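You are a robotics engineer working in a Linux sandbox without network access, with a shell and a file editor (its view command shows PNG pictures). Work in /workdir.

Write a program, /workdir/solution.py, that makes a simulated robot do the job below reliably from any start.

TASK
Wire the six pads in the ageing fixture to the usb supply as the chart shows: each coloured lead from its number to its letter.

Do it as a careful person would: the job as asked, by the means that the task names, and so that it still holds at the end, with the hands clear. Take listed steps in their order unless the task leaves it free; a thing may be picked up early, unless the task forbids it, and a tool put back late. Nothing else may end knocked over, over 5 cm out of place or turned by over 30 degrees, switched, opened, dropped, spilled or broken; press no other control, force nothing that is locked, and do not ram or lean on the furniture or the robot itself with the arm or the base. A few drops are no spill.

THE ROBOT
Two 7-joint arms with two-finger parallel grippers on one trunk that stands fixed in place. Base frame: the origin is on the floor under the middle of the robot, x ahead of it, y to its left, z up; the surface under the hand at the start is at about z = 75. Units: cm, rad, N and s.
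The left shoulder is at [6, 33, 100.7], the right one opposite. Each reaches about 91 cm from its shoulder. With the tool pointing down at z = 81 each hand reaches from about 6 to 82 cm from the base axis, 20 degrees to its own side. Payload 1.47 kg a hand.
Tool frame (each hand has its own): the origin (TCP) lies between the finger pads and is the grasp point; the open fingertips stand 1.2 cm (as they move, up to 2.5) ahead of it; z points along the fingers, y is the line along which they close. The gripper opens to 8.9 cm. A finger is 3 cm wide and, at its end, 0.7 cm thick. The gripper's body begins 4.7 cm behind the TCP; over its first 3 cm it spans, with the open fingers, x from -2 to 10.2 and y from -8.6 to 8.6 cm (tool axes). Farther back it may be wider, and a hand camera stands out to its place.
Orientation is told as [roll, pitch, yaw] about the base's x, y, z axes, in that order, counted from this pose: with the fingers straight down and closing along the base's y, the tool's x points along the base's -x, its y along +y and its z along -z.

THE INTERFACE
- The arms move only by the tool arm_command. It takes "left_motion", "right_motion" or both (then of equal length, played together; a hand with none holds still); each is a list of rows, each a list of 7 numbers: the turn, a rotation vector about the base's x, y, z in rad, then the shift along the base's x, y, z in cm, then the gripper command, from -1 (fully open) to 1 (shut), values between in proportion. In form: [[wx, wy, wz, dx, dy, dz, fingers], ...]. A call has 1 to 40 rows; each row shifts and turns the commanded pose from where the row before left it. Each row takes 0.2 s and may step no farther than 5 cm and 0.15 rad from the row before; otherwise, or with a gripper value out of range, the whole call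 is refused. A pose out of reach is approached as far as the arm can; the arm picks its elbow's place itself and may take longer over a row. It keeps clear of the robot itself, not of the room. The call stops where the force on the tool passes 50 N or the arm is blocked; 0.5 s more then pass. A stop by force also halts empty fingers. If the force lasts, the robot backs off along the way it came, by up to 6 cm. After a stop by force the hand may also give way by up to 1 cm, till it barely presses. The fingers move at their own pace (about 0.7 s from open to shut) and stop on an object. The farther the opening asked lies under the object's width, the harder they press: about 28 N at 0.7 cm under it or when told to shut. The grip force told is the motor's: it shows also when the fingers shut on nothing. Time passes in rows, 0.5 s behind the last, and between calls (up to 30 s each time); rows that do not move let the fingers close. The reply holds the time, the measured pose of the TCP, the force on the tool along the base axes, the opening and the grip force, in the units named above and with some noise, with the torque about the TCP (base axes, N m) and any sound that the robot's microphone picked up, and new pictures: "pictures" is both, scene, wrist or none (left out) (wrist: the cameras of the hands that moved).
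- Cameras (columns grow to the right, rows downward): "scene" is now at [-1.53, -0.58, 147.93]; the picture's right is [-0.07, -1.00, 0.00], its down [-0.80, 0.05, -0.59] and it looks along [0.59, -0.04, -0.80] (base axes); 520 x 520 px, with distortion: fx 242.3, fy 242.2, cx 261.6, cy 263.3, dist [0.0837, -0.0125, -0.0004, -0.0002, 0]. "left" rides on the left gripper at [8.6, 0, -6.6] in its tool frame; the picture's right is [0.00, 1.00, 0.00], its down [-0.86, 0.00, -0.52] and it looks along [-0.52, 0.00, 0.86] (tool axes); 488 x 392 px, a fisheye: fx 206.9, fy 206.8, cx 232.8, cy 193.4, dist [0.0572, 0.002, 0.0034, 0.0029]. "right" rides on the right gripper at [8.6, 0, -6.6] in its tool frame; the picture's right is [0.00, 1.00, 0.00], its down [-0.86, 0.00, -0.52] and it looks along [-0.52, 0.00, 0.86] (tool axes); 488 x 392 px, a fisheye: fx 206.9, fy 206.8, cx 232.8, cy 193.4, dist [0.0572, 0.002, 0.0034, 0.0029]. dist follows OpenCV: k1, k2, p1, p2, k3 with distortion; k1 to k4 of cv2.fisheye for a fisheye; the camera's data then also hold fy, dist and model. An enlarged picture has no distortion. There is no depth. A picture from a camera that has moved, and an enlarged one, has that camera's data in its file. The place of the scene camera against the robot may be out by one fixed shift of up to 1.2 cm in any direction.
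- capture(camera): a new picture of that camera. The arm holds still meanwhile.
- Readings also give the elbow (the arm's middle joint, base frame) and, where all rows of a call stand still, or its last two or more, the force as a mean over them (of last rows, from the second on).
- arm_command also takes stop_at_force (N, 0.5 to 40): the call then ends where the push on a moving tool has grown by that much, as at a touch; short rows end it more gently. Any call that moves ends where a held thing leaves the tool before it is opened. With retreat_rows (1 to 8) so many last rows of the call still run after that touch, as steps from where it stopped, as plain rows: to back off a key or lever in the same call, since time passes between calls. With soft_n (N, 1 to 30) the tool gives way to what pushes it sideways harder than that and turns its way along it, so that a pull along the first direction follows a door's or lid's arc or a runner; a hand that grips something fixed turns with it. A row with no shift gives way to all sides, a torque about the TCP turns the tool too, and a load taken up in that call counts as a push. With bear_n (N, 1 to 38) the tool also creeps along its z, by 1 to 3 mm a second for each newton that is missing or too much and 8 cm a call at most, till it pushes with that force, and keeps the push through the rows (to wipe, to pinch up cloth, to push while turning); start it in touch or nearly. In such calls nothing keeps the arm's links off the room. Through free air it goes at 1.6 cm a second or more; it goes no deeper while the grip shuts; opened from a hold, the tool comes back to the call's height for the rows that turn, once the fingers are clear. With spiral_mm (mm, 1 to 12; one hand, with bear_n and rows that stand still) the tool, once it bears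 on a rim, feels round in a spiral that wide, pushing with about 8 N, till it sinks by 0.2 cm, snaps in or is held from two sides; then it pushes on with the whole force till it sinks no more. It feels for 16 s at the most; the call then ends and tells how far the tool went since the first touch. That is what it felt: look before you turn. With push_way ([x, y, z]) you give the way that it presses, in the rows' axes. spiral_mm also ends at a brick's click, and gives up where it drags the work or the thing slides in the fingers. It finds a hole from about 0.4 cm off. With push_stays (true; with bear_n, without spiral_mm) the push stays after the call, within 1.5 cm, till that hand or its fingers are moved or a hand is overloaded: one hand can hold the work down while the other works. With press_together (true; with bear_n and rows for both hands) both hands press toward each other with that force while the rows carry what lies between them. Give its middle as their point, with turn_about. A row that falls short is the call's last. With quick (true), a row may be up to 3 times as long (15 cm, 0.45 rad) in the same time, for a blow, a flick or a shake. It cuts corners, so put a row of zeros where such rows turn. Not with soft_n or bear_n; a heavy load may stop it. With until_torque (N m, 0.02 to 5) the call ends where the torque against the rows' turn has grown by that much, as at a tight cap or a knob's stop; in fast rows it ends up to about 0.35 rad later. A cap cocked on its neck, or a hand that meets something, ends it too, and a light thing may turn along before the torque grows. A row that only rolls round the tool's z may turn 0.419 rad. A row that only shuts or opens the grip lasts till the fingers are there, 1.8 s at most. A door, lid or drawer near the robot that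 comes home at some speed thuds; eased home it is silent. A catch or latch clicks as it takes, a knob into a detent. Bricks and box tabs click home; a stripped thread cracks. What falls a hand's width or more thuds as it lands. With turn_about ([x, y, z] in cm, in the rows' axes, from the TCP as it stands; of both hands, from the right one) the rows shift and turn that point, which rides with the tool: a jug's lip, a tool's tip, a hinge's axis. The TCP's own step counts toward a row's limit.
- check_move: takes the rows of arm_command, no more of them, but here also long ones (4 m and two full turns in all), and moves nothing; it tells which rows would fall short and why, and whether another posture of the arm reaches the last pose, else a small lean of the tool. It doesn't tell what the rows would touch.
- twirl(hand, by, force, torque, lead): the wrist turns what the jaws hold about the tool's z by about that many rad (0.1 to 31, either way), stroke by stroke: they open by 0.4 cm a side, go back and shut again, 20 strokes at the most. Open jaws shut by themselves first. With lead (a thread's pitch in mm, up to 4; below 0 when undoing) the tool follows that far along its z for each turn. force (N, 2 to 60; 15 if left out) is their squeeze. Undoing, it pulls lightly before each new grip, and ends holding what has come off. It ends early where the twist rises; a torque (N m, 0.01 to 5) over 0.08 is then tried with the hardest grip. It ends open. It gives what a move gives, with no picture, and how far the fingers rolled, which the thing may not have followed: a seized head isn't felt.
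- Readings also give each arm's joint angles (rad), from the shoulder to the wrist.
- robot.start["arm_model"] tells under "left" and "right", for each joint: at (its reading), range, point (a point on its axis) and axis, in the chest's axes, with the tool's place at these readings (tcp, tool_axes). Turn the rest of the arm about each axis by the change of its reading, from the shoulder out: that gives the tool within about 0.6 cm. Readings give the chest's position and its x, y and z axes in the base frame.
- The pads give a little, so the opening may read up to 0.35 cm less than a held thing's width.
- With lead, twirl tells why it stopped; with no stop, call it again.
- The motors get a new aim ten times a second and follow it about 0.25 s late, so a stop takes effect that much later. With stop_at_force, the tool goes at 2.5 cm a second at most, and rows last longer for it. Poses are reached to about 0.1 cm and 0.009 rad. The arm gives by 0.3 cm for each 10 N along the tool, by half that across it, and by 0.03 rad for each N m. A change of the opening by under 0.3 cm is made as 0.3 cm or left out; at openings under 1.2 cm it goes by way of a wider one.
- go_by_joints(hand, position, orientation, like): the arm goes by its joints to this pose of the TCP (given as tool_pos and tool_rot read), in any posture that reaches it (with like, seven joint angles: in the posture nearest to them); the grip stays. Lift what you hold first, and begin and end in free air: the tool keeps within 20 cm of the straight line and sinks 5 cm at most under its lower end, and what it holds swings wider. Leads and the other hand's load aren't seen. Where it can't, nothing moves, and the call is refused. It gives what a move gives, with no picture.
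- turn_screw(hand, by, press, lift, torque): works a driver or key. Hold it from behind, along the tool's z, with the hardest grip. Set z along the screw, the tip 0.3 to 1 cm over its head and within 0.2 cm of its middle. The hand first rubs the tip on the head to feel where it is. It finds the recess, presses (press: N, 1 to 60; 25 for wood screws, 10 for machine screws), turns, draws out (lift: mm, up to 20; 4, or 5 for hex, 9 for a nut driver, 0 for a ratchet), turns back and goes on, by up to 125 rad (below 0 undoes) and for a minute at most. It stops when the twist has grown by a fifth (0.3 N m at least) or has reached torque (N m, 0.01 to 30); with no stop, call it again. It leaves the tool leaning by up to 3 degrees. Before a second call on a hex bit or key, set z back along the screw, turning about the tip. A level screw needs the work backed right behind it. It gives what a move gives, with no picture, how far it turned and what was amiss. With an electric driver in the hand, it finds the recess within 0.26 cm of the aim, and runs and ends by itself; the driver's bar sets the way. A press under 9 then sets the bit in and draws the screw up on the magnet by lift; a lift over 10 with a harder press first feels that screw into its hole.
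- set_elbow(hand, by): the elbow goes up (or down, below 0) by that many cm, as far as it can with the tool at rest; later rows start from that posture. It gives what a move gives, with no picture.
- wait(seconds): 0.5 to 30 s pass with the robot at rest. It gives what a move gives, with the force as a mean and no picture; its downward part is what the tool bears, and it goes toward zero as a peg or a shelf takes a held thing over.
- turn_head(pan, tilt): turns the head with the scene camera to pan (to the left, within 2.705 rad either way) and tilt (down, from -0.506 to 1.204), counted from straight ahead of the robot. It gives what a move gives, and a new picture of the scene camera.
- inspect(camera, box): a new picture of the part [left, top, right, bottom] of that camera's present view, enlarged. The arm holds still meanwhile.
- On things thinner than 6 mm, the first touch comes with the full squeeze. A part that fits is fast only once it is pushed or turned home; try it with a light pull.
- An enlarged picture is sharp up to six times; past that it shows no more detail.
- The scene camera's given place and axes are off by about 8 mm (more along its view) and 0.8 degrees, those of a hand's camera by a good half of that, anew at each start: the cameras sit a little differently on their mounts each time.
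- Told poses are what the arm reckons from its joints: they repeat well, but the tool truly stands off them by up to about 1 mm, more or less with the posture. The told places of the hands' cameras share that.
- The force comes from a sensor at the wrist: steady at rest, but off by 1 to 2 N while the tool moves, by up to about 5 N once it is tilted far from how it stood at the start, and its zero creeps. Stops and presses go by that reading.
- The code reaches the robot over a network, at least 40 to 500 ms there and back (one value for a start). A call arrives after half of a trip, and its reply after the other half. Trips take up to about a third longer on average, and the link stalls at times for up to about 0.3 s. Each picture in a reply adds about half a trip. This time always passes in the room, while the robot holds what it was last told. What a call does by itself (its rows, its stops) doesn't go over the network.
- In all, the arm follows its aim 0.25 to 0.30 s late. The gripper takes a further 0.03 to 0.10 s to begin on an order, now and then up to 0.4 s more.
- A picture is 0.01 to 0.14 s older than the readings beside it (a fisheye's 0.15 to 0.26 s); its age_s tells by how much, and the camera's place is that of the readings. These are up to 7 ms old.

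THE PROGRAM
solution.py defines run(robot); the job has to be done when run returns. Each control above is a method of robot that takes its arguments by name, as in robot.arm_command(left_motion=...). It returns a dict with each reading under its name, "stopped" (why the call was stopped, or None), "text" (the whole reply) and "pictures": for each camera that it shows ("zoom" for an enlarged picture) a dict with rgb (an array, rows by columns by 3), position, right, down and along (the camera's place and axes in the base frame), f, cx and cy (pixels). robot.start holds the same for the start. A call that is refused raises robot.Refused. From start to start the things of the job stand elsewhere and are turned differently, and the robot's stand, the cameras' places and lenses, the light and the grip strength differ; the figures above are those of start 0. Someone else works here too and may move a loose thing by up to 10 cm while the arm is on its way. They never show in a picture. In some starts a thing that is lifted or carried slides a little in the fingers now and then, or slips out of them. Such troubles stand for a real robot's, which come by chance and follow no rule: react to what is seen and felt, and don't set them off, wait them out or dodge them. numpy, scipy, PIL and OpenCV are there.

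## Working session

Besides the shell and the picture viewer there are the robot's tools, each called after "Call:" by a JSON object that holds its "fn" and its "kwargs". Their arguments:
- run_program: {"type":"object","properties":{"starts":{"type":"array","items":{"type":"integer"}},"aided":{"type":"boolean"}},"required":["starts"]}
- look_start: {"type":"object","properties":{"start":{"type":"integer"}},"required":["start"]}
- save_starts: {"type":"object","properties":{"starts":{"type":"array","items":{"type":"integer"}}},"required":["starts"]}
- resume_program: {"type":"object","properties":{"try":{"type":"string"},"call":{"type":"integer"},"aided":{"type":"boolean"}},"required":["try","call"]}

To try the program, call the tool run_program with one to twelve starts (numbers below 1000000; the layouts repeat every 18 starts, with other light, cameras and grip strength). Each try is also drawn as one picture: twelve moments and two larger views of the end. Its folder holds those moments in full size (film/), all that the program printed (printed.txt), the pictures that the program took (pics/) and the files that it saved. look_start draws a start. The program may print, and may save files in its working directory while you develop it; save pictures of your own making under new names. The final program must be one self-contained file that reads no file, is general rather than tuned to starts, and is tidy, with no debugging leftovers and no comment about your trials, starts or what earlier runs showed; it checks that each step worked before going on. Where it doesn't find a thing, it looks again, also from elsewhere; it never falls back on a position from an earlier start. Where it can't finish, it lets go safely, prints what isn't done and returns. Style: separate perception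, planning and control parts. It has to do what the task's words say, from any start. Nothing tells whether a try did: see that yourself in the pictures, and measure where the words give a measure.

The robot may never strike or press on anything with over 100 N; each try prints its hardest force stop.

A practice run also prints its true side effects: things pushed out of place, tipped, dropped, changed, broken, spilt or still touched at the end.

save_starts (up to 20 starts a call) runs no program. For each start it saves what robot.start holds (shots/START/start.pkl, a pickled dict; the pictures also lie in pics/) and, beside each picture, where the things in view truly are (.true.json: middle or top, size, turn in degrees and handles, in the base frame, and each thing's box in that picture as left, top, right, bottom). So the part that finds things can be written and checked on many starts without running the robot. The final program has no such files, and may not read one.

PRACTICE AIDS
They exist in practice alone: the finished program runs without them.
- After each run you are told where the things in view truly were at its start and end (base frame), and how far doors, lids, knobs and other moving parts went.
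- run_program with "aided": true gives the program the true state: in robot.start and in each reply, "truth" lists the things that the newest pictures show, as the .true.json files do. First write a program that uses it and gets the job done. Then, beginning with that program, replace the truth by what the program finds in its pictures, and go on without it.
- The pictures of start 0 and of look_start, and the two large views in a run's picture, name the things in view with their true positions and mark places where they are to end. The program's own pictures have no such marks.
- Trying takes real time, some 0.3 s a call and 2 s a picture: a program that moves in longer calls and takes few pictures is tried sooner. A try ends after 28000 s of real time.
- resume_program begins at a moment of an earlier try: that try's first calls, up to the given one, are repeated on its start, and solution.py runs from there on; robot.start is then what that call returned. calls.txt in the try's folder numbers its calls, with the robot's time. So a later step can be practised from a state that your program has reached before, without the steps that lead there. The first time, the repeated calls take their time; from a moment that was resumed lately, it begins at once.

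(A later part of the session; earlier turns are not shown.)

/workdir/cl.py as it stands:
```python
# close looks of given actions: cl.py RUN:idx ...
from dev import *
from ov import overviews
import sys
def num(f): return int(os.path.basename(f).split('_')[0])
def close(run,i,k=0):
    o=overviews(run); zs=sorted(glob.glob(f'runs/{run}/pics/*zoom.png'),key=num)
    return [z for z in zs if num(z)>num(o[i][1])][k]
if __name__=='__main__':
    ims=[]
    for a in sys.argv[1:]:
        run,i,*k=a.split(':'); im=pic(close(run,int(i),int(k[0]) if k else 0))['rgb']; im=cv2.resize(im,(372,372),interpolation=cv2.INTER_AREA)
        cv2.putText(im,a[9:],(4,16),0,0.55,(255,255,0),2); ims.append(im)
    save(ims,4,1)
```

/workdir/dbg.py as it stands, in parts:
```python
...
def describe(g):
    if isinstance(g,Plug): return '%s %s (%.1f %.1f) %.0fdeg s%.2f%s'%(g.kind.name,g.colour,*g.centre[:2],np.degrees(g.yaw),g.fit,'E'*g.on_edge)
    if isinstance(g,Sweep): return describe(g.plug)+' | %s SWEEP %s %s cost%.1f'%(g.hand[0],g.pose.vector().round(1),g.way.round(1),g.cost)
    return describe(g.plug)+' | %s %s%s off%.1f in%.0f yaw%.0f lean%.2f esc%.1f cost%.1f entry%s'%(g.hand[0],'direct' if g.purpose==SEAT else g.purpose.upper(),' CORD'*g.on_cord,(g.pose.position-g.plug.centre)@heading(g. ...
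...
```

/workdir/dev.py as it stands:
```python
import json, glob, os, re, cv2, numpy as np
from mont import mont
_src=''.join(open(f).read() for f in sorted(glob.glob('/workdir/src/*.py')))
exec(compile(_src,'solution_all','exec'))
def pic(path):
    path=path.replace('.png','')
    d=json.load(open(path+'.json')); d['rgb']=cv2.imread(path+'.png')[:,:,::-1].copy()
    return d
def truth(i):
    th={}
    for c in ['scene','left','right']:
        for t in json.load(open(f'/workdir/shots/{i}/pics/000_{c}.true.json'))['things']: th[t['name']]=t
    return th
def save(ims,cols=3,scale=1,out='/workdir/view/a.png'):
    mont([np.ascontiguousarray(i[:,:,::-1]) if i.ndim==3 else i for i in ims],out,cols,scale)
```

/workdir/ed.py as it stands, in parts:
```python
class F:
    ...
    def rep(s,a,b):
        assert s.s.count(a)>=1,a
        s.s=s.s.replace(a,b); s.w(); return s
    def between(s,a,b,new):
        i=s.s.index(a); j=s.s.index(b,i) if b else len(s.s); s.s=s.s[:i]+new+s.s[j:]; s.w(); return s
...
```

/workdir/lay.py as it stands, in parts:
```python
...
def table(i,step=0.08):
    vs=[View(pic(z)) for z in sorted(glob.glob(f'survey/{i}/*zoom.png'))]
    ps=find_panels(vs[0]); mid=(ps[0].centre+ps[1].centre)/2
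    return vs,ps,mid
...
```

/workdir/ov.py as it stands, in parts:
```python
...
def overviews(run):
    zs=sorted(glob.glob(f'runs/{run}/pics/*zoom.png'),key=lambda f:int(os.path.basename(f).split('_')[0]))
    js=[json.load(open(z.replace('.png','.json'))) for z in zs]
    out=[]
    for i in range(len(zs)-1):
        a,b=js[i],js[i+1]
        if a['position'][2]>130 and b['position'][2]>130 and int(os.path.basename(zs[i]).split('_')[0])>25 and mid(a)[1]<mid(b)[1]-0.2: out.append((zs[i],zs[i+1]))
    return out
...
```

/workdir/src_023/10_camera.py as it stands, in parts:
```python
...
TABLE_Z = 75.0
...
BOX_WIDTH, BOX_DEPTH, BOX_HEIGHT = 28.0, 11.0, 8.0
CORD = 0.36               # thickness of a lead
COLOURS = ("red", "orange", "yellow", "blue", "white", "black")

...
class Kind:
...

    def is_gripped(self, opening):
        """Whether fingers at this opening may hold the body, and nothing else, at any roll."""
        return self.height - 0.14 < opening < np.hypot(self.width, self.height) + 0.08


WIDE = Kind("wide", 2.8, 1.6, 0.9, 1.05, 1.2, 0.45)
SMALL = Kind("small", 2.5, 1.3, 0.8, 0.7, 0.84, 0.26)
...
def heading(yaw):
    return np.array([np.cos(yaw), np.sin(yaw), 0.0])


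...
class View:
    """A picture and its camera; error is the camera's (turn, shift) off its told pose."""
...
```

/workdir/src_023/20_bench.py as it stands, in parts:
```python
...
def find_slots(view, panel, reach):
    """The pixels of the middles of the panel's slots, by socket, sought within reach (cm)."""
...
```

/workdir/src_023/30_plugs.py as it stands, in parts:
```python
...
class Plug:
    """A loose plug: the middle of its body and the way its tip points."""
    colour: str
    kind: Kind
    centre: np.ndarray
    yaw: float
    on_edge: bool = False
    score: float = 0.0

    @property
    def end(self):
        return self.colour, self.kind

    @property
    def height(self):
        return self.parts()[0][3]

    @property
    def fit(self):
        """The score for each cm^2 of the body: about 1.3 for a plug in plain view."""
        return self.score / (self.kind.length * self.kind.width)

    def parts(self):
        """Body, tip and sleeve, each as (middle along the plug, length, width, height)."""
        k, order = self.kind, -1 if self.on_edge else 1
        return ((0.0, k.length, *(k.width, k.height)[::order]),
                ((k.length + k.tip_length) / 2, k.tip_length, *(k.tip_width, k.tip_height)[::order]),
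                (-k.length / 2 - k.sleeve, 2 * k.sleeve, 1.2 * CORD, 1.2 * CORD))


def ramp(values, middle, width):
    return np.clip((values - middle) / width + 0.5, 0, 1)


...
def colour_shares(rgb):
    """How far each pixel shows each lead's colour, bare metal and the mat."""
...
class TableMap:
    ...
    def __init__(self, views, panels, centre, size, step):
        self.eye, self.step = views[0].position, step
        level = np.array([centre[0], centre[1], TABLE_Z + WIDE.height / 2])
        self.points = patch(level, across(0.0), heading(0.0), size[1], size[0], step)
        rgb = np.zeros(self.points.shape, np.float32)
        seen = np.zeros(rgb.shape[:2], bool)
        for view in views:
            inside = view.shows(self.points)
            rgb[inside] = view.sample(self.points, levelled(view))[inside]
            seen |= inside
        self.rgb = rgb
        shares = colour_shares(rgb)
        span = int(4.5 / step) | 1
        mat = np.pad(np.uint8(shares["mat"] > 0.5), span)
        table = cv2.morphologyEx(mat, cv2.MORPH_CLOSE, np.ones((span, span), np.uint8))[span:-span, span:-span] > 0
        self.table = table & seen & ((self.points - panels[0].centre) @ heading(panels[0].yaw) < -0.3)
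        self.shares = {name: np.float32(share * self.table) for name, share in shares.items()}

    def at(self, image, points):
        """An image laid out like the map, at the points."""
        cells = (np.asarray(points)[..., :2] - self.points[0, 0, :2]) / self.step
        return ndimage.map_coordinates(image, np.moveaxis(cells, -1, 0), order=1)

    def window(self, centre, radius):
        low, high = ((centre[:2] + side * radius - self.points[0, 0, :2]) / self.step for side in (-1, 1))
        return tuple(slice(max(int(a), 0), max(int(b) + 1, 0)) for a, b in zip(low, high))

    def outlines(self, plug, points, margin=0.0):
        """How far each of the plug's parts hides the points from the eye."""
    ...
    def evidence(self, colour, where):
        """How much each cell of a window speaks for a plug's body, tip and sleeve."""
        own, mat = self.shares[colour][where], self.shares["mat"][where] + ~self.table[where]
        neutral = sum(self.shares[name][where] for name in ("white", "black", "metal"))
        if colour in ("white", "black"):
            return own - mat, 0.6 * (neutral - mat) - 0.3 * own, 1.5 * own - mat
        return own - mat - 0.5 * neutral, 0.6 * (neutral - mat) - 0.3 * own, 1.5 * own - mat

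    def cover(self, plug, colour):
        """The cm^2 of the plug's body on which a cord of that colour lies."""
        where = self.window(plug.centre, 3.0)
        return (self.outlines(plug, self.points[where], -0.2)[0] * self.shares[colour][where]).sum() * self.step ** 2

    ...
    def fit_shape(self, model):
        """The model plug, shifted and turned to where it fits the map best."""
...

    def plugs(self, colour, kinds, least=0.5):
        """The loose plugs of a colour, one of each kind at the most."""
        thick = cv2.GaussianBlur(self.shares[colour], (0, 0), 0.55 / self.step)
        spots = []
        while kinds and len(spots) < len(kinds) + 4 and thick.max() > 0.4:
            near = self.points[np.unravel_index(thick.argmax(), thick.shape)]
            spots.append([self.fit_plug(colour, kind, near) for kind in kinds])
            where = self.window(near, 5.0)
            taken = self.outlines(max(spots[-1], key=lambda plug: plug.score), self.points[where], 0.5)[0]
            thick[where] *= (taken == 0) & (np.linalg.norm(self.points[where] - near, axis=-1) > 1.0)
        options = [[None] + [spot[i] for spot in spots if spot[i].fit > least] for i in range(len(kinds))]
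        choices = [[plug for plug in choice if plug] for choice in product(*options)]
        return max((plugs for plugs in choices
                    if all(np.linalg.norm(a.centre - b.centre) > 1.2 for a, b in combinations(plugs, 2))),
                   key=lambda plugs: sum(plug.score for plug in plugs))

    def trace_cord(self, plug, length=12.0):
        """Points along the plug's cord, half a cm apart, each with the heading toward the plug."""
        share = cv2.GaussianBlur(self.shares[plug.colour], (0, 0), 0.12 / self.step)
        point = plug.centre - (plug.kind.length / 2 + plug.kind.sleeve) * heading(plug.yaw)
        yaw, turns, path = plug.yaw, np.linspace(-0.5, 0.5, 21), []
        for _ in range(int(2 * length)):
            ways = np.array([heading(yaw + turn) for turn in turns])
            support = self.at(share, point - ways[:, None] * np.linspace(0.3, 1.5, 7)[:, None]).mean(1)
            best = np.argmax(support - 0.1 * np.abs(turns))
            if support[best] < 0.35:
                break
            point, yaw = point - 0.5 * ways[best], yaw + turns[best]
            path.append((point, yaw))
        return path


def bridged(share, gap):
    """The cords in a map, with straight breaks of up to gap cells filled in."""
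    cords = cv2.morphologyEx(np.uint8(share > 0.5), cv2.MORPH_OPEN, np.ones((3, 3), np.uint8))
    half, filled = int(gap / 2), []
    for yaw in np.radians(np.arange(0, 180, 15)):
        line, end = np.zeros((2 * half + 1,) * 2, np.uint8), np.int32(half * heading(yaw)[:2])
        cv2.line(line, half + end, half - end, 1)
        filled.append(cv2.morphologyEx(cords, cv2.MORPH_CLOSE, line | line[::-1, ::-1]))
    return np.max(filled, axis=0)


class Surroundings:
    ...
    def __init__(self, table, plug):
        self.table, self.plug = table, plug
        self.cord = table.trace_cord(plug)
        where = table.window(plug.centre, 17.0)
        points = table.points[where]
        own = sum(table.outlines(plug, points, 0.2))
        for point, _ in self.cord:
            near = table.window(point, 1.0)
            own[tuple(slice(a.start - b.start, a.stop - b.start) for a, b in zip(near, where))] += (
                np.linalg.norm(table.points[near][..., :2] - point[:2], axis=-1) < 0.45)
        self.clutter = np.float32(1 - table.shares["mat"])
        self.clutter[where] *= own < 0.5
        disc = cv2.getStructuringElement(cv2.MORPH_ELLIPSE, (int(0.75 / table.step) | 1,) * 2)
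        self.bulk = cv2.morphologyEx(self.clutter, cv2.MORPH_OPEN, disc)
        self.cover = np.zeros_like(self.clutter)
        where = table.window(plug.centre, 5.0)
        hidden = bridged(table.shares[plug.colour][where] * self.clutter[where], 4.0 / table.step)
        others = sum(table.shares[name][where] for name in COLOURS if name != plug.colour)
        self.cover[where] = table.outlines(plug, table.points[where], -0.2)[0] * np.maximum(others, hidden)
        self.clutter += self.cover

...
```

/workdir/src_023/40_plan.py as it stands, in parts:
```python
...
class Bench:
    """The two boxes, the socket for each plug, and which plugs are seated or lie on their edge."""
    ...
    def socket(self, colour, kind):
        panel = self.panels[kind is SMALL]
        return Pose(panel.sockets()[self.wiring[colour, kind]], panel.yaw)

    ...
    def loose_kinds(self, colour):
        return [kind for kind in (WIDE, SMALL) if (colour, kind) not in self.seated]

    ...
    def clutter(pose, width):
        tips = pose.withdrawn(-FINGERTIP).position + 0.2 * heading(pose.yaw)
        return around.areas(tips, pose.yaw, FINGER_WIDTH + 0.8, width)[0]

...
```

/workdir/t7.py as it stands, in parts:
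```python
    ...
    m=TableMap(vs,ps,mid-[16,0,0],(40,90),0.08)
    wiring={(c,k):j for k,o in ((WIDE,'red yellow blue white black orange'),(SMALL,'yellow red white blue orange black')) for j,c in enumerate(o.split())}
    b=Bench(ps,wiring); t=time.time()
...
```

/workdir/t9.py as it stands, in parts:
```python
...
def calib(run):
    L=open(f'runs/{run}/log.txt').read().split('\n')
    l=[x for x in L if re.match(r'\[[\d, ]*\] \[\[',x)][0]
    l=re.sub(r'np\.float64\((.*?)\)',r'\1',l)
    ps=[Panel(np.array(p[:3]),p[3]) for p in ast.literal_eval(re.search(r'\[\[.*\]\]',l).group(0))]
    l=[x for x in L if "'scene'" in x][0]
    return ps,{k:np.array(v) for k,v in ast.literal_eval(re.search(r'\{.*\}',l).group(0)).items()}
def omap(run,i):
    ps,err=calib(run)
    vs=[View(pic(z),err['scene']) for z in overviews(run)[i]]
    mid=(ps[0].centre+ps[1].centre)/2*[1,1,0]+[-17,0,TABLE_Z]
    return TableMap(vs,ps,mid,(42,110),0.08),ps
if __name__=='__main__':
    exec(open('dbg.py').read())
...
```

```bash
cd /workdir && cat ed.py && cat > /tmp/e1.py <<'E'
from ed import F
f=F('src/10_camera.py')
f.rep('CORD = 0.36               # thickness of a lead\n','CORD, LEAD_LENGTH = 0.36, 52.0\n')
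f=F('src/30_plugs.py')
f.rep('''    def parts(self):''','''    def tail(self):
        """Where the cord leaves the sleeve."""
        return self.centre - (self.kind.length / 2 + self.kind.sleeve) * heading(self.yaw)

    def parts(self):''')
f.rep('''    def window(self, centre, radius):''','''    def on_level(self, points, z):
        """Where the eye's lines of sight through the points are at that height."""
        return self.eye + (points - self.eye) * (self.eye[2] - z) / (self.eye[2] - points[..., 2:])

    def blurred(self, image, width):
        return cv2.GaussianBlur(np.float32(image), (0, 0), width / self.step)

    def margin(self):
        """A map of how far from the table's edge each cell is."""
        return ndimage.distance_transform_edt(np.pad(self.table, 1))[1:-1, 1:-1] * self.step

    def find_seam(self, yaw):
        """The joint between two mats, a dark line longer than any lead, as (normal, offset); or None."""
        dark, lines = self.on_level(self.points[self.shares["black"] > 0.5], TABLE_Z), []
        for normal in map(heading, yaw + np.linspace(-0.02, 0.02, 41)):
            counts, edges = np.histogram(dark @ normal, np.arange(0, 100, 0.05))
            counts = np.convolve(counts, np.ones(4), "same")
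            lines.append((counts.max(), normal, edges[counts.argmax()]))
        count, normal, offset = max(lines, key=lambda line: line[0])
        return (normal, offset) if count * self.step ** 2 > 0.12 * LEAD_LENGTH else None

    def erase_seam(self, normal, offset):
        """Counts the seam as mat, except where something black lies across it."""
        near = np.abs(self.on_level(self.points, TABLE_Z) @ normal - offset) < 0.4
        black = self.shares["black"]
        shape = cv2.getStructuringElement(cv2.MORPH_RECT, (1, int(0.42 / self.step) | 1))
        thick = cv2.morphologyEx(black, cv2.MORPH_OPEN, shape)
        for name, kept in (("black", thick), ("metal", np.minimum(self.shares["metal"], thick))):
            self.shares["mat"] += near * (self.shares[name] - kept)
            self.shares[name] = np.where(near, kept, self.shares[name])

    def window(self, centre, radius):''')
f.rep('thick = cv2.GaussianBlur(self.shares[colour], (0, 0), 0.55 / self.step)','thick = self.blurred(self.shares[colour], 0.55)')
f.between('    def trace_cord(self, plug, length=12.0):','def bridged(','''    def trace_cord(self, plug, length):
        """Points along a plug's cord, half a cm apart; it is followed under other cords too."""
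        own, mat = self.shares[plug.colour], self.shares["mat"] + ~self.table
        gain = self.blurred(1.2 * own - 0.5 * mat - 0.1, 0.08)
        turns = np.linspace(-0.66, 0.66, 13)
        paths = self.on_level(plug.tail(), self.points[0, 0, 2])[None, None]
        yaws, scores, best = np.array([plug.yaw + np.pi]), np.zeros(1), (0.0, paths[0])
        for _ in range(int(2 * length)):
            parents = np.repeat(np.arange(len(paths)), len(turns))
            scores = (scores[:, None] - 2.0 * turns ** 2).ravel()
            yaws = (yaws[:, None] + turns).ravel()
            steps = 0.5 * np.column_stack([np.cos(yaws), np.sin(yaws), 0 * yaws])
            ends = paths[parents, -1] + steps
            scores += (self.at(gain, ends) + self.at(gain, ends - steps / 2)) / 2
            order = np.argsort(-scores)
            cells = np.round(np.column_stack([ends[:, :2] / 0.25, yaws / 0.25]))[order] @ [1e6, 1e3, 1]
            kept = order[np.sort(np.unique(cells, return_index=True)[1])[:200]]
            paths = np.concatenate([paths[parents[kept]], ends[kept, None]], axis=1)
            yaws, scores = yaws[kept], scores[kept]
            best = max(best, (scores[0], paths[0]), key=lambda option: option[0])
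        path = best[1]
        again = np.tril(np.linalg.norm(path[:, None] - path, axis=-1) < 0.33, -4).any(1)
        retraced = np.flatnonzero(np.convolve(again, np.ones(5))[4:] == 5)
        return path[:retraced[0]] if len(retraced) else path

    def lies_over(self, colour, cord):
        """The cm of a traced cord that a lead of that colour hides."""
        return 0.125 * self.at(self.shares[colour], np.linspace(cord[:-1], cord[1:], 4, endpoint=False)).sum()

    def lost_plug(self, twin):
        """A stand-in for a plug that doesn't show, past the end of what shows of the twin's cord; or None."""
        cord = self.trace_cord(twin, LEAD_LENGTH)
        if len(cord) < 16:
            return None
        yaw = np.arctan2(*(cord[-1] - cord[-4])[1::-1])
        return Plug(twin.colour, twin.kind.other, cord[-1] + 3.0 * heading(yaw), yaw)


''')
f.between('        self.table, self.plug = table, plug\n        self.cord','        disc = cv2','''        self.table, self.plug = table, plug
        where = table.window(plug.centre, 9.0)
        points = table.points[where]
        own = sum(table.outlines(plug, points, 0.2))
        for point in table.trace_cord(plug, 6.0):
            own += np.linalg.norm(points - point, axis=-1) < 0.45
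        self.clutter = np.float32(table.table - table.shares["mat"])
        self.clutter[where] *= own < 0.5
''')
f=F('src/10_camera.py')
f.rep('''    def is_gripped(self''','''    @property
    def other(self):
        """The kind of plug at the lead's other end."""
        return SMALL if self is WIDE else WIDE

    def is_gripped(self''')
E
python3 /tmp/e1.py && cat > t11.py <<'E'
# traces: t11.py RUN:idx ...
from dev import *
from t9 import *
def scene(a):
    run,i=a.split(':'); m,ps=omap(run,int(i)); s=omap(run,0)[0].find_seam(ps[0].yaw)
    if s: m.erase_seam(*s)
    wiring={(c,k):j for k,o in ((WIDE,'red yellow blue white black orange'),(SMALL,'yellow red white blue orange black')) for j,c in enumerate(o.split())}
    b=Bench(ps,wiring); vs=[View(pic(z),calib(run)[1]['scene']) for z in overviews(run)[int(i)]]
    for (c,k),j in wiring.items():
        if not any(j in find_slots(v,ps[k is SMALL],0.5) for v in vs): b.seated.add((c,k))
    return m,b,[p for c in COLOURS for p in m.plugs(c,b.loose_kinds(c))]
def canvas(m): return np.uint8(np.clip(m.rgb*255,0,255))*np.uint8(1)
def px(m,p): return tuple(int(v) for v in ((np.asarray(p)[:2]-m.points[0,0,:2])/m.step)[::-1])
def done(im,a,w=750,crop=(150,-150)):
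    im=np.ascontiguousarray(im[::-1,::-1][20:,crop[0]:crop[1]]); im=cv2.resize(im,None,fx=w/im.shape[1],fy=w/im.shape[1],interpolation=cv2.INTER_AREA); cv2.putText(im,a[4:],(4,im.shape[0]-6),0,0.5,(255,255,0),1); return im
if __name__=='__main__':
    ims=[]
    for a in sys.argv[1:]:
        m,b,plugs=scene(a); im=canvas(m); t=time.time(); L=[]
        im[m.shares['black']>0.5]=(60,0,90)
        for p in plugs:
            c=m.trace_cord(p,30)
            for q in c[::2]: cv2.circle(im,px(m,q),2,(0,255,0) if p.kind is WIDE else (255,0,255),-1)
        for c,k in b.seated:
            if (c,k.other) in b.seated: continue
            s=b.socket(c,k); tw=Plug(c,k,s.position-k.length/2*b.forward,s.yaw); l=m.lost_plug(tw); L.append((c,len(m.trace_cord(tw,60))/2))
            if l: cv2.arrowedLine(im,px(m,l.tail()),px(m,l.centre+heading(l.yaw)),(255,255,255),3)
        print(a,len(b.seated),len(plugs),'%.1fs'%(time.time()-t),L); ims.append(done(im,a))
    save(ims,2,1)
E
python3 t11.py 023_start1:0 023_start1:12 023_start9:9 023_start16:23 023_start8:13 023_start7:14
```

```text
class F:
    def __init__(s,p): s.p='/workdir/'+p; s.s=open(s.p).read()
    def rep(s,a,b):
        assert s.s.count(a)>=1,a
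        s.s=s.s.replace(a,b); s.w(); return s
    def between(s,a,b,new):
        i=s.s.index(a); j=s.s.index(b,i) if b else len(s.s); s.s=s.s[:i]+new+s.s[j:]; s.w(); return s
    def w(s): open(s.p,'w').write(s.s)
023_start1:0 0 12 0.6s []
023_start1:12 3 9 0.6s [('white', 47.5)]
023_start9:9 7 4 0.5s [('black', 57.5)]
023_start16:23 9 3 0.4s [('red', 53.5)]
023_start8:13 7 5 0.5s [('black', 46.5)]
023_start7:14 7 5 0.4s [('white', 55.5)]
```

View /workdir/view/a.png

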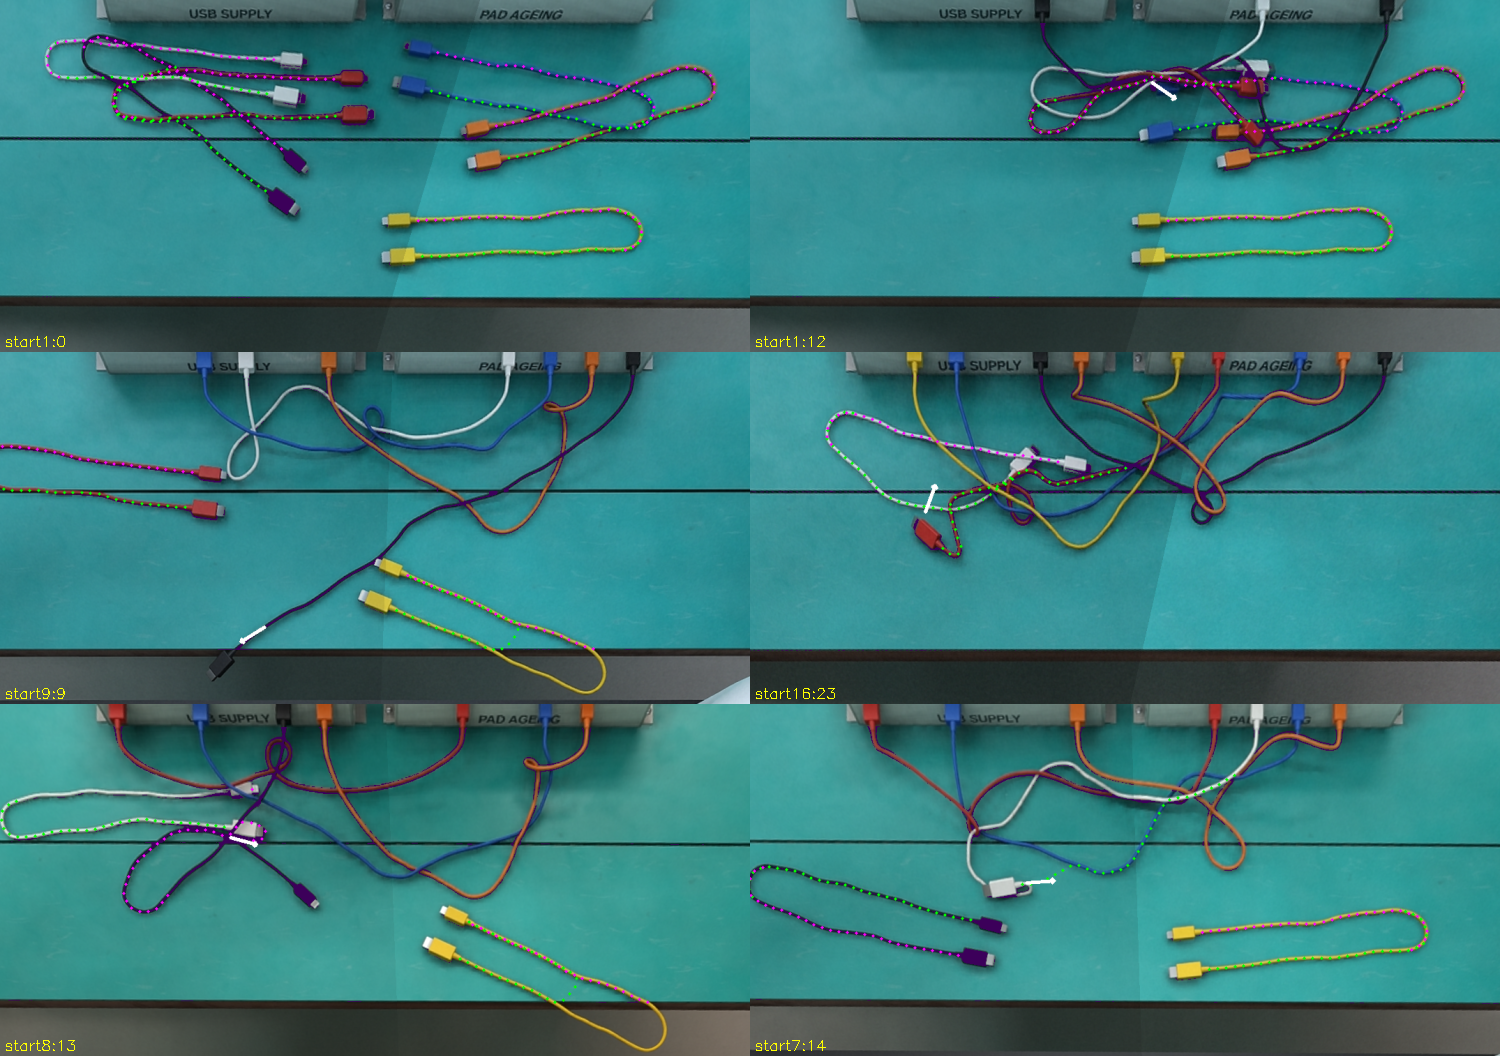

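```bash
cd /workdir && python3 cl.py 023_start8:13 023_start8:14 023_start8:15 023_start8:17; python3 - <<'E'
from t11 import *
exec(open('dbg.py').read())
m,b,plugs=scene('023_start8:13')
print([describe(p) for p in plugs if p.colour=='black'])
for e in (False,True): print(describe(m.fit_shape(Plug('black',SMALL,np.array([38.4,9.7,75.4]),0.,e))))
E
```

```text
['small black (45.6 20.0) 80deg s1.12']
small black (39.0 12.1) -133deg s0.90
small black (38.9 12.0) -131deg s1.00E
```

View /workdir/view/a.png

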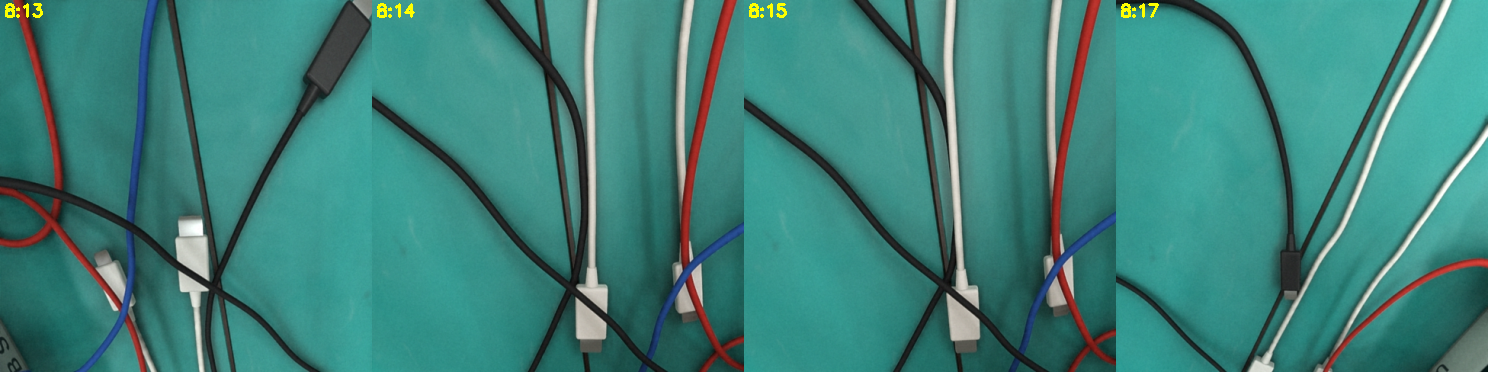

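```bash
cd /workdir && cat > /tmp/e2.py <<'E'
from ed import F
f=F('src/30_plugs.py')
f.rep('''        shares = colour_shares(rgb)
''','''        shares = colour_shares(rgb)
        fringes = cv2.dilate(np.float32(shares["red"] + shares["orange"]), np.ones((int(0.4 / step) | 1,) * 2, np.uint8))
        shares["metal"] += shares["black"] * fringes
        shares["black"] *= 1 - fringes
''')
f.between('        if colour in ("white", "black"):\n            return own - mat, 0.6','    def cover(','''        opposite = {"white": self.shares["black"][where], "black": self.shares["white"][where]}.get(colour, neutral)
        return own - mat - 0.5 * opposite, 0.6 * (neutral - mat) - 0.3 * own, 1.5 * own - mat

''')
f.rep('''    def plugs(self, colour, kinds, least=0.5):
        """The loose plugs of a colour, one of each kind at the most."""
''','''    def plugs(self, colour, kinds, tried=()):
        """The loose plugs of a colour, one of each kind at the most; each vain try at a place casts doubt on it."""
        def belief(plug):
            doubt = 0.14 * sum(np.linalg.norm(place - plug.centre) < 1.2 for place in tried)
            return plug.score * (plug.fit > 0.5 + doubt) * (1 - doubt) if plug.fit < 1.9 else 0.0

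''')
f.rep('for spot in spots if spot[i].fit > least]','for spot in spots if belief(spot[i]) > 0]')
f.rep('key=lambda plugs: sum(plug.score for plug in plugs))','key=lambda plugs: sum(map(belief, plugs)))')
f.rep('gain = self.blurred(1.2 * own - 0.5 * mat - 0.1, 0.08)','gain = self.blurred(1.3 * own - 0.8 * mat - 0.2, 0.08)')
f.rep('''        yaws, scores, best = np.array([plug.yaw + np.pi]), np.zeros(1), (0.0, paths[0])
''','''        yaws, scores, setbacks, best = np.array([plug.yaw + np.pi]), np.zeros(1), np.zeros(1), (0.0, paths[0])
''')
f.between('            scores = (scores[:, None] - 2.0','        path = best[1]','''            yaws = (yaws[:, None] + turns).ravel()
            steps = 0.5 * np.column_stack([np.cos(yaws), np.sin(yaws), 0 * yaws])
            ends = paths[parents, -1] + steps
            gains = (self.at(gain, ends) + self.at(gain, ends - steps / 2)) / 2 - np.tile(1.5 * turns ** 2, len(paths))
            scores, setbacks = scores[parents] + gains, np.maximum(setbacks[parents] - gains, 0)
            order = np.argsort(-scores)
            order = order[setbacks[order] < 4.0]
            if not len(order):
                break
            cells = np.round(np.column_stack([ends[:, :2] / 0.25, yaws / 0.25]))[order] @ [1e6, 1e3, 1]
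            kept = order[np.sort(np.unique(cells, return_index=True)[1])[:200]]
            paths = np.concatenate([paths[parents[kept]], ends[kept, None]], axis=1)
            yaws, scores, setbacks = yaws[kept], scores[kept], setbacks[kept]
            best = max(best, (scores[0], paths[0]), key=lambda option: option[0])
''')
f.rep('cord = self.trace_cord(twin, LEAD_LENGTH)','cord = self.trace_cord(twin, LEAD_LENGTH + 8.0)')
E
python3 /tmp/e2.py && python3 t11.py 023_start1:0 023_start1:27 023_start16:13 023_start16:27 023_start8:13 023_start8:27
```

```text
023_start1:0 0 12 0.4s []
023_start1:27 4 8 0.8s [('blue', 59.5), ('white', 46.0)]
023_start16:13 5 7 0.5s [('red', 46.0)]
023_start16:27 9 3 0.5s [('white', 36.0), ('black', 5.0), ('red', 53.5)]
023_start8:13 7 5 0.4s [('black', 46.5)]
023_start8:27 7 5 0.4s [('blue', 45.0)]
```

View /workdir/view/a.png

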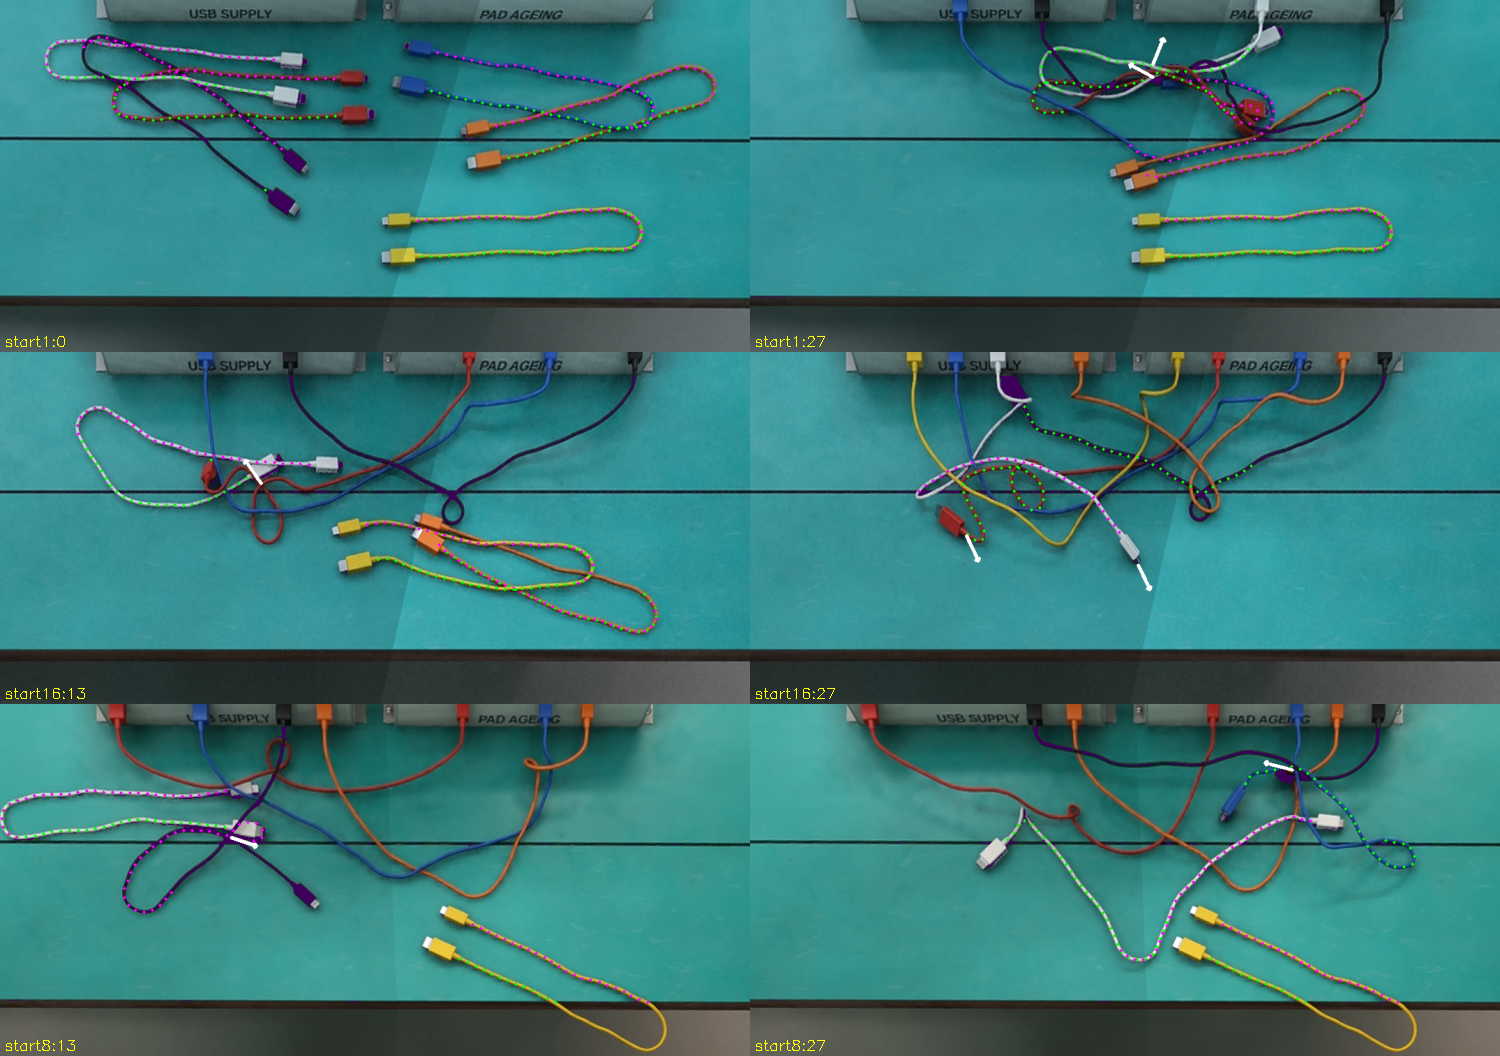

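```bash
cd /workdir && python3 - <<'E'
from t11 import *
exec(open('dbg.py').read())
ims=[]
for a,c in (('023_start1:0',(45,-1)),('023_start8:13',(43,17)),('023_start16:27',(63,-35))):
    m,b,plugs=scene(a); w=m.window(np.array([*c,0.]),7.5)
    print([describe(p) for p in plugs if p.colour=='black'])
    ims.append(np.uint8(np.clip(m.rgb[w]*255,0,255))[::-1,::-1])
    ims.append(np.uint8(np.dstack([m.shares['black'],m.shares['white'],m.shares['metal']])[w]*255)[::-1,::-1])
save(ims,6,1.3)
E
```

```text
['wide black (42.8 -5.2) -124deg s0.92E', 'small black (47.5 -6.8) -131deg s0.62']
['small black (45.5 20.0) 81deg s1.00']
['wide black (66.4 2.0) 35deg s1.06']
```

View /workdir/view/a.png

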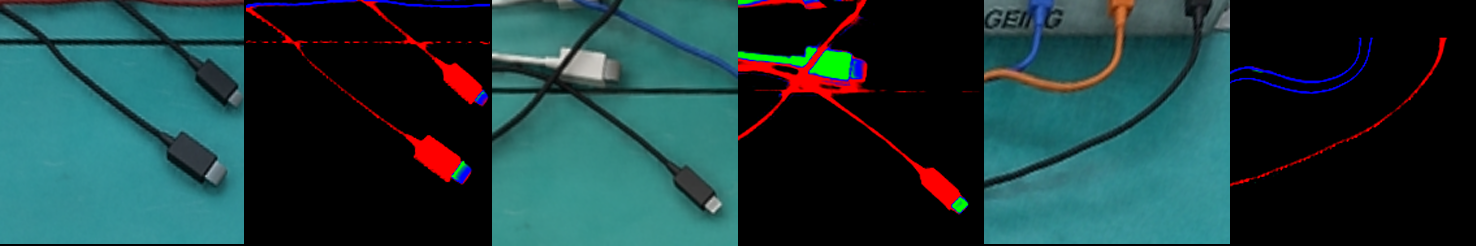

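```bash
cd /workdir && cat > t12.py <<'E'
from t11 import *
exec(open('dbg.py').read())
ims=[]
for a,c in (('023_start1:0',(45,-1)),('023_start8:13',(43,17)),('023_start16:27',(63,-3))):
    m,b,plugs=scene(a); w=m.window(np.array([*c,0.]),7.5)
    print([describe(p) for p in plugs if p.colour=='black'])
    ims.append(np.uint8(np.clip(m.rgb[w]*255,0,255))[::-1,::-1])
    ims.append(np.uint8(np.dstack([m.shares['black'],m.shares['white'],m.shares['metal']])[w]*255)[::-1,::-1])
save(ims,6,1.3)
for s in (1,3,6,7,8,9,11,12,13,14,16,17):
    m,b,plugs=scene('023_start%d:0'%s); print(s,len(plugs),' '.join('%s%.2f%s'%(p.colour[:3],p.fit,'E'*p.on_edge) for p in plugs if p.colour in('black','white') or p.fit<1),'%.2f'%max(np.nanmax(m.shares['black'][np.abs(m.points[...,0]-m.find_seam(0.)[1])<.5].mean()) if m.find_seam(0.) else 0,0))
E
cat > /tmp/e3.py <<'E'
from ed import F
f=F('src/30_plugs.py')
f.between('def colour_shares(rgb):','class TableMap','''def colour_shares(rgb, step):
    """How far each cell of a map shows each lead's colour, bare metal and the mat."""
    hue, saturation, value = cv2.split(cv2.cvtColor(rgb, cv2.COLOR_RGB2HSV))
    vivid = ramp(saturation * value, 0.085, 0.04) * ramp(saturation, 0.36, 0.16)
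    bands = {"red": (-40, 12), "orange": (12, 36), "yellow": (36, 110), "mat": (110, 203), "blue": (203, 320)}
    hue = (hue + 40) % 360 - 40
    shares = {name: vivid * ((hue >= low) & (hue < high)) for name, (low, high) in bands.items()}
    size = (int(4.0 / step),) * 2
    ground = (cv2.blur(value * shares["mat"], size) + 0.01) / (cv2.blur(shares["mat"], size) + 0.02)
    dark = 1 - ramp(value / ground, 0.58, 0.16)
    neutral = 1 - vivid + shares["mat"] * dark
    shares["mat"] *= 1 - dark
    shares["white"] = neutral * ramp(value, 0.55, 0.15)
    fringes = cv2.dilate(shares["red"] + shares["orange"], np.ones((int(0.4 / step) | 1,) * 2, np.uint8))
    shares["black"] = (neutral - shares["white"]) * (1 - ramp(value / ground, 0.66, 0.16)) * (1 - fringes)
    shares["metal"] = neutral - shares["white"] - shares["black"]
    return shares


''')
f.between('        shares = colour_shares(rgb)\n','        span = int','        shares = colour_shares(rgb, step)\n')
E
python3 t12.py > /tmp/before.txt; python3 /tmp/e3.py; python3 t12.py > /tmp/after.txt; paste -d'|' <(cut -c1-75 /tmp/before.txt) <(cut -c1-95 /tmp/after.txt)
```

```text
['wide black (42.8 -5.2) -124deg s0.92E', 'small black (47.5 -6.8) -131deg |['wide black (42.8 -5.2) -126deg s1.39', 'small black (47.4 -6.8) -131deg s1.39']
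['small black (45.5 20.0) 81deg s1.00']|['small black (39.0 12.1) -132deg s1.31']
['wide black (66.4 2.0) 35deg s1.06']|['wide black (66.3 1.8) 33deg s1.12']
1 12 whi1.13 whi1.01 bla0.92E bla0.62 0.00|1 12 whi1.22 whi1.10 bla1.39 bla1.39 0.00
3 12 whi1.24 whi1.13 bla1.09 bla0.92 0.00|3 12 whi1.30 whi1.21 bla1.37 bla1.34 0.00
6 12 whi1.30 whi1.26 bla0.95 bla0.91 0.00|6 12 whi1.35 whi1.29 bla1.41 bla1.47 0.00
7 12 whi1.40 whi1.14 bla0.94 bla0.81 0.00|7 12 whi1.44 whi1.18 bla1.34 bla1.37 0.00
8 12 whi1.36 whi1.25 bla1.11 bla0.99 0.00|8 12 whi1.41 whi1.33 bla1.46 bla1.46 0.00
9 12 whi1.18 whi1.12 bla0.51E bla1.53 0.00|9 12 whi1.26 whi1.18 bla1.43 bla1.50 0.00
11 12 whi1.33 whi1.25 bla1.26 bla1.15 0.00|11 12 whi1.40 whi1.30 bla1.50 bla1.53 0.00
12 12 whi1.43 whi1.27 bla1.02 bla1.11 0.00|12 12 whi1.46 whi1.31 bla1.39 bla1.44 0.00
13 12 whi1.25 whi1.22 bla1.18 bla1.14 0.00|13 12 whi1.32 whi1.29 bla1.60 bla1.69 0.00
14 12 whi1.34 whi1.31 bla1.10 bla1.01 0.00|14 12 whi1.39 whi1.34 bla1.52 bla1.57 0.00
16 12 whi1.22 whi1.12 bla1.08 bla0.99 0.00|16 12 whi1.30 whi1.21 bla1.59 bla1.60 0.00
17 12 whi1.35 whi1.31 bla1.10 bla1.00 0.00|17 12 whi1.40 whi1.35 bla1.37 bla1.38 0.00
```

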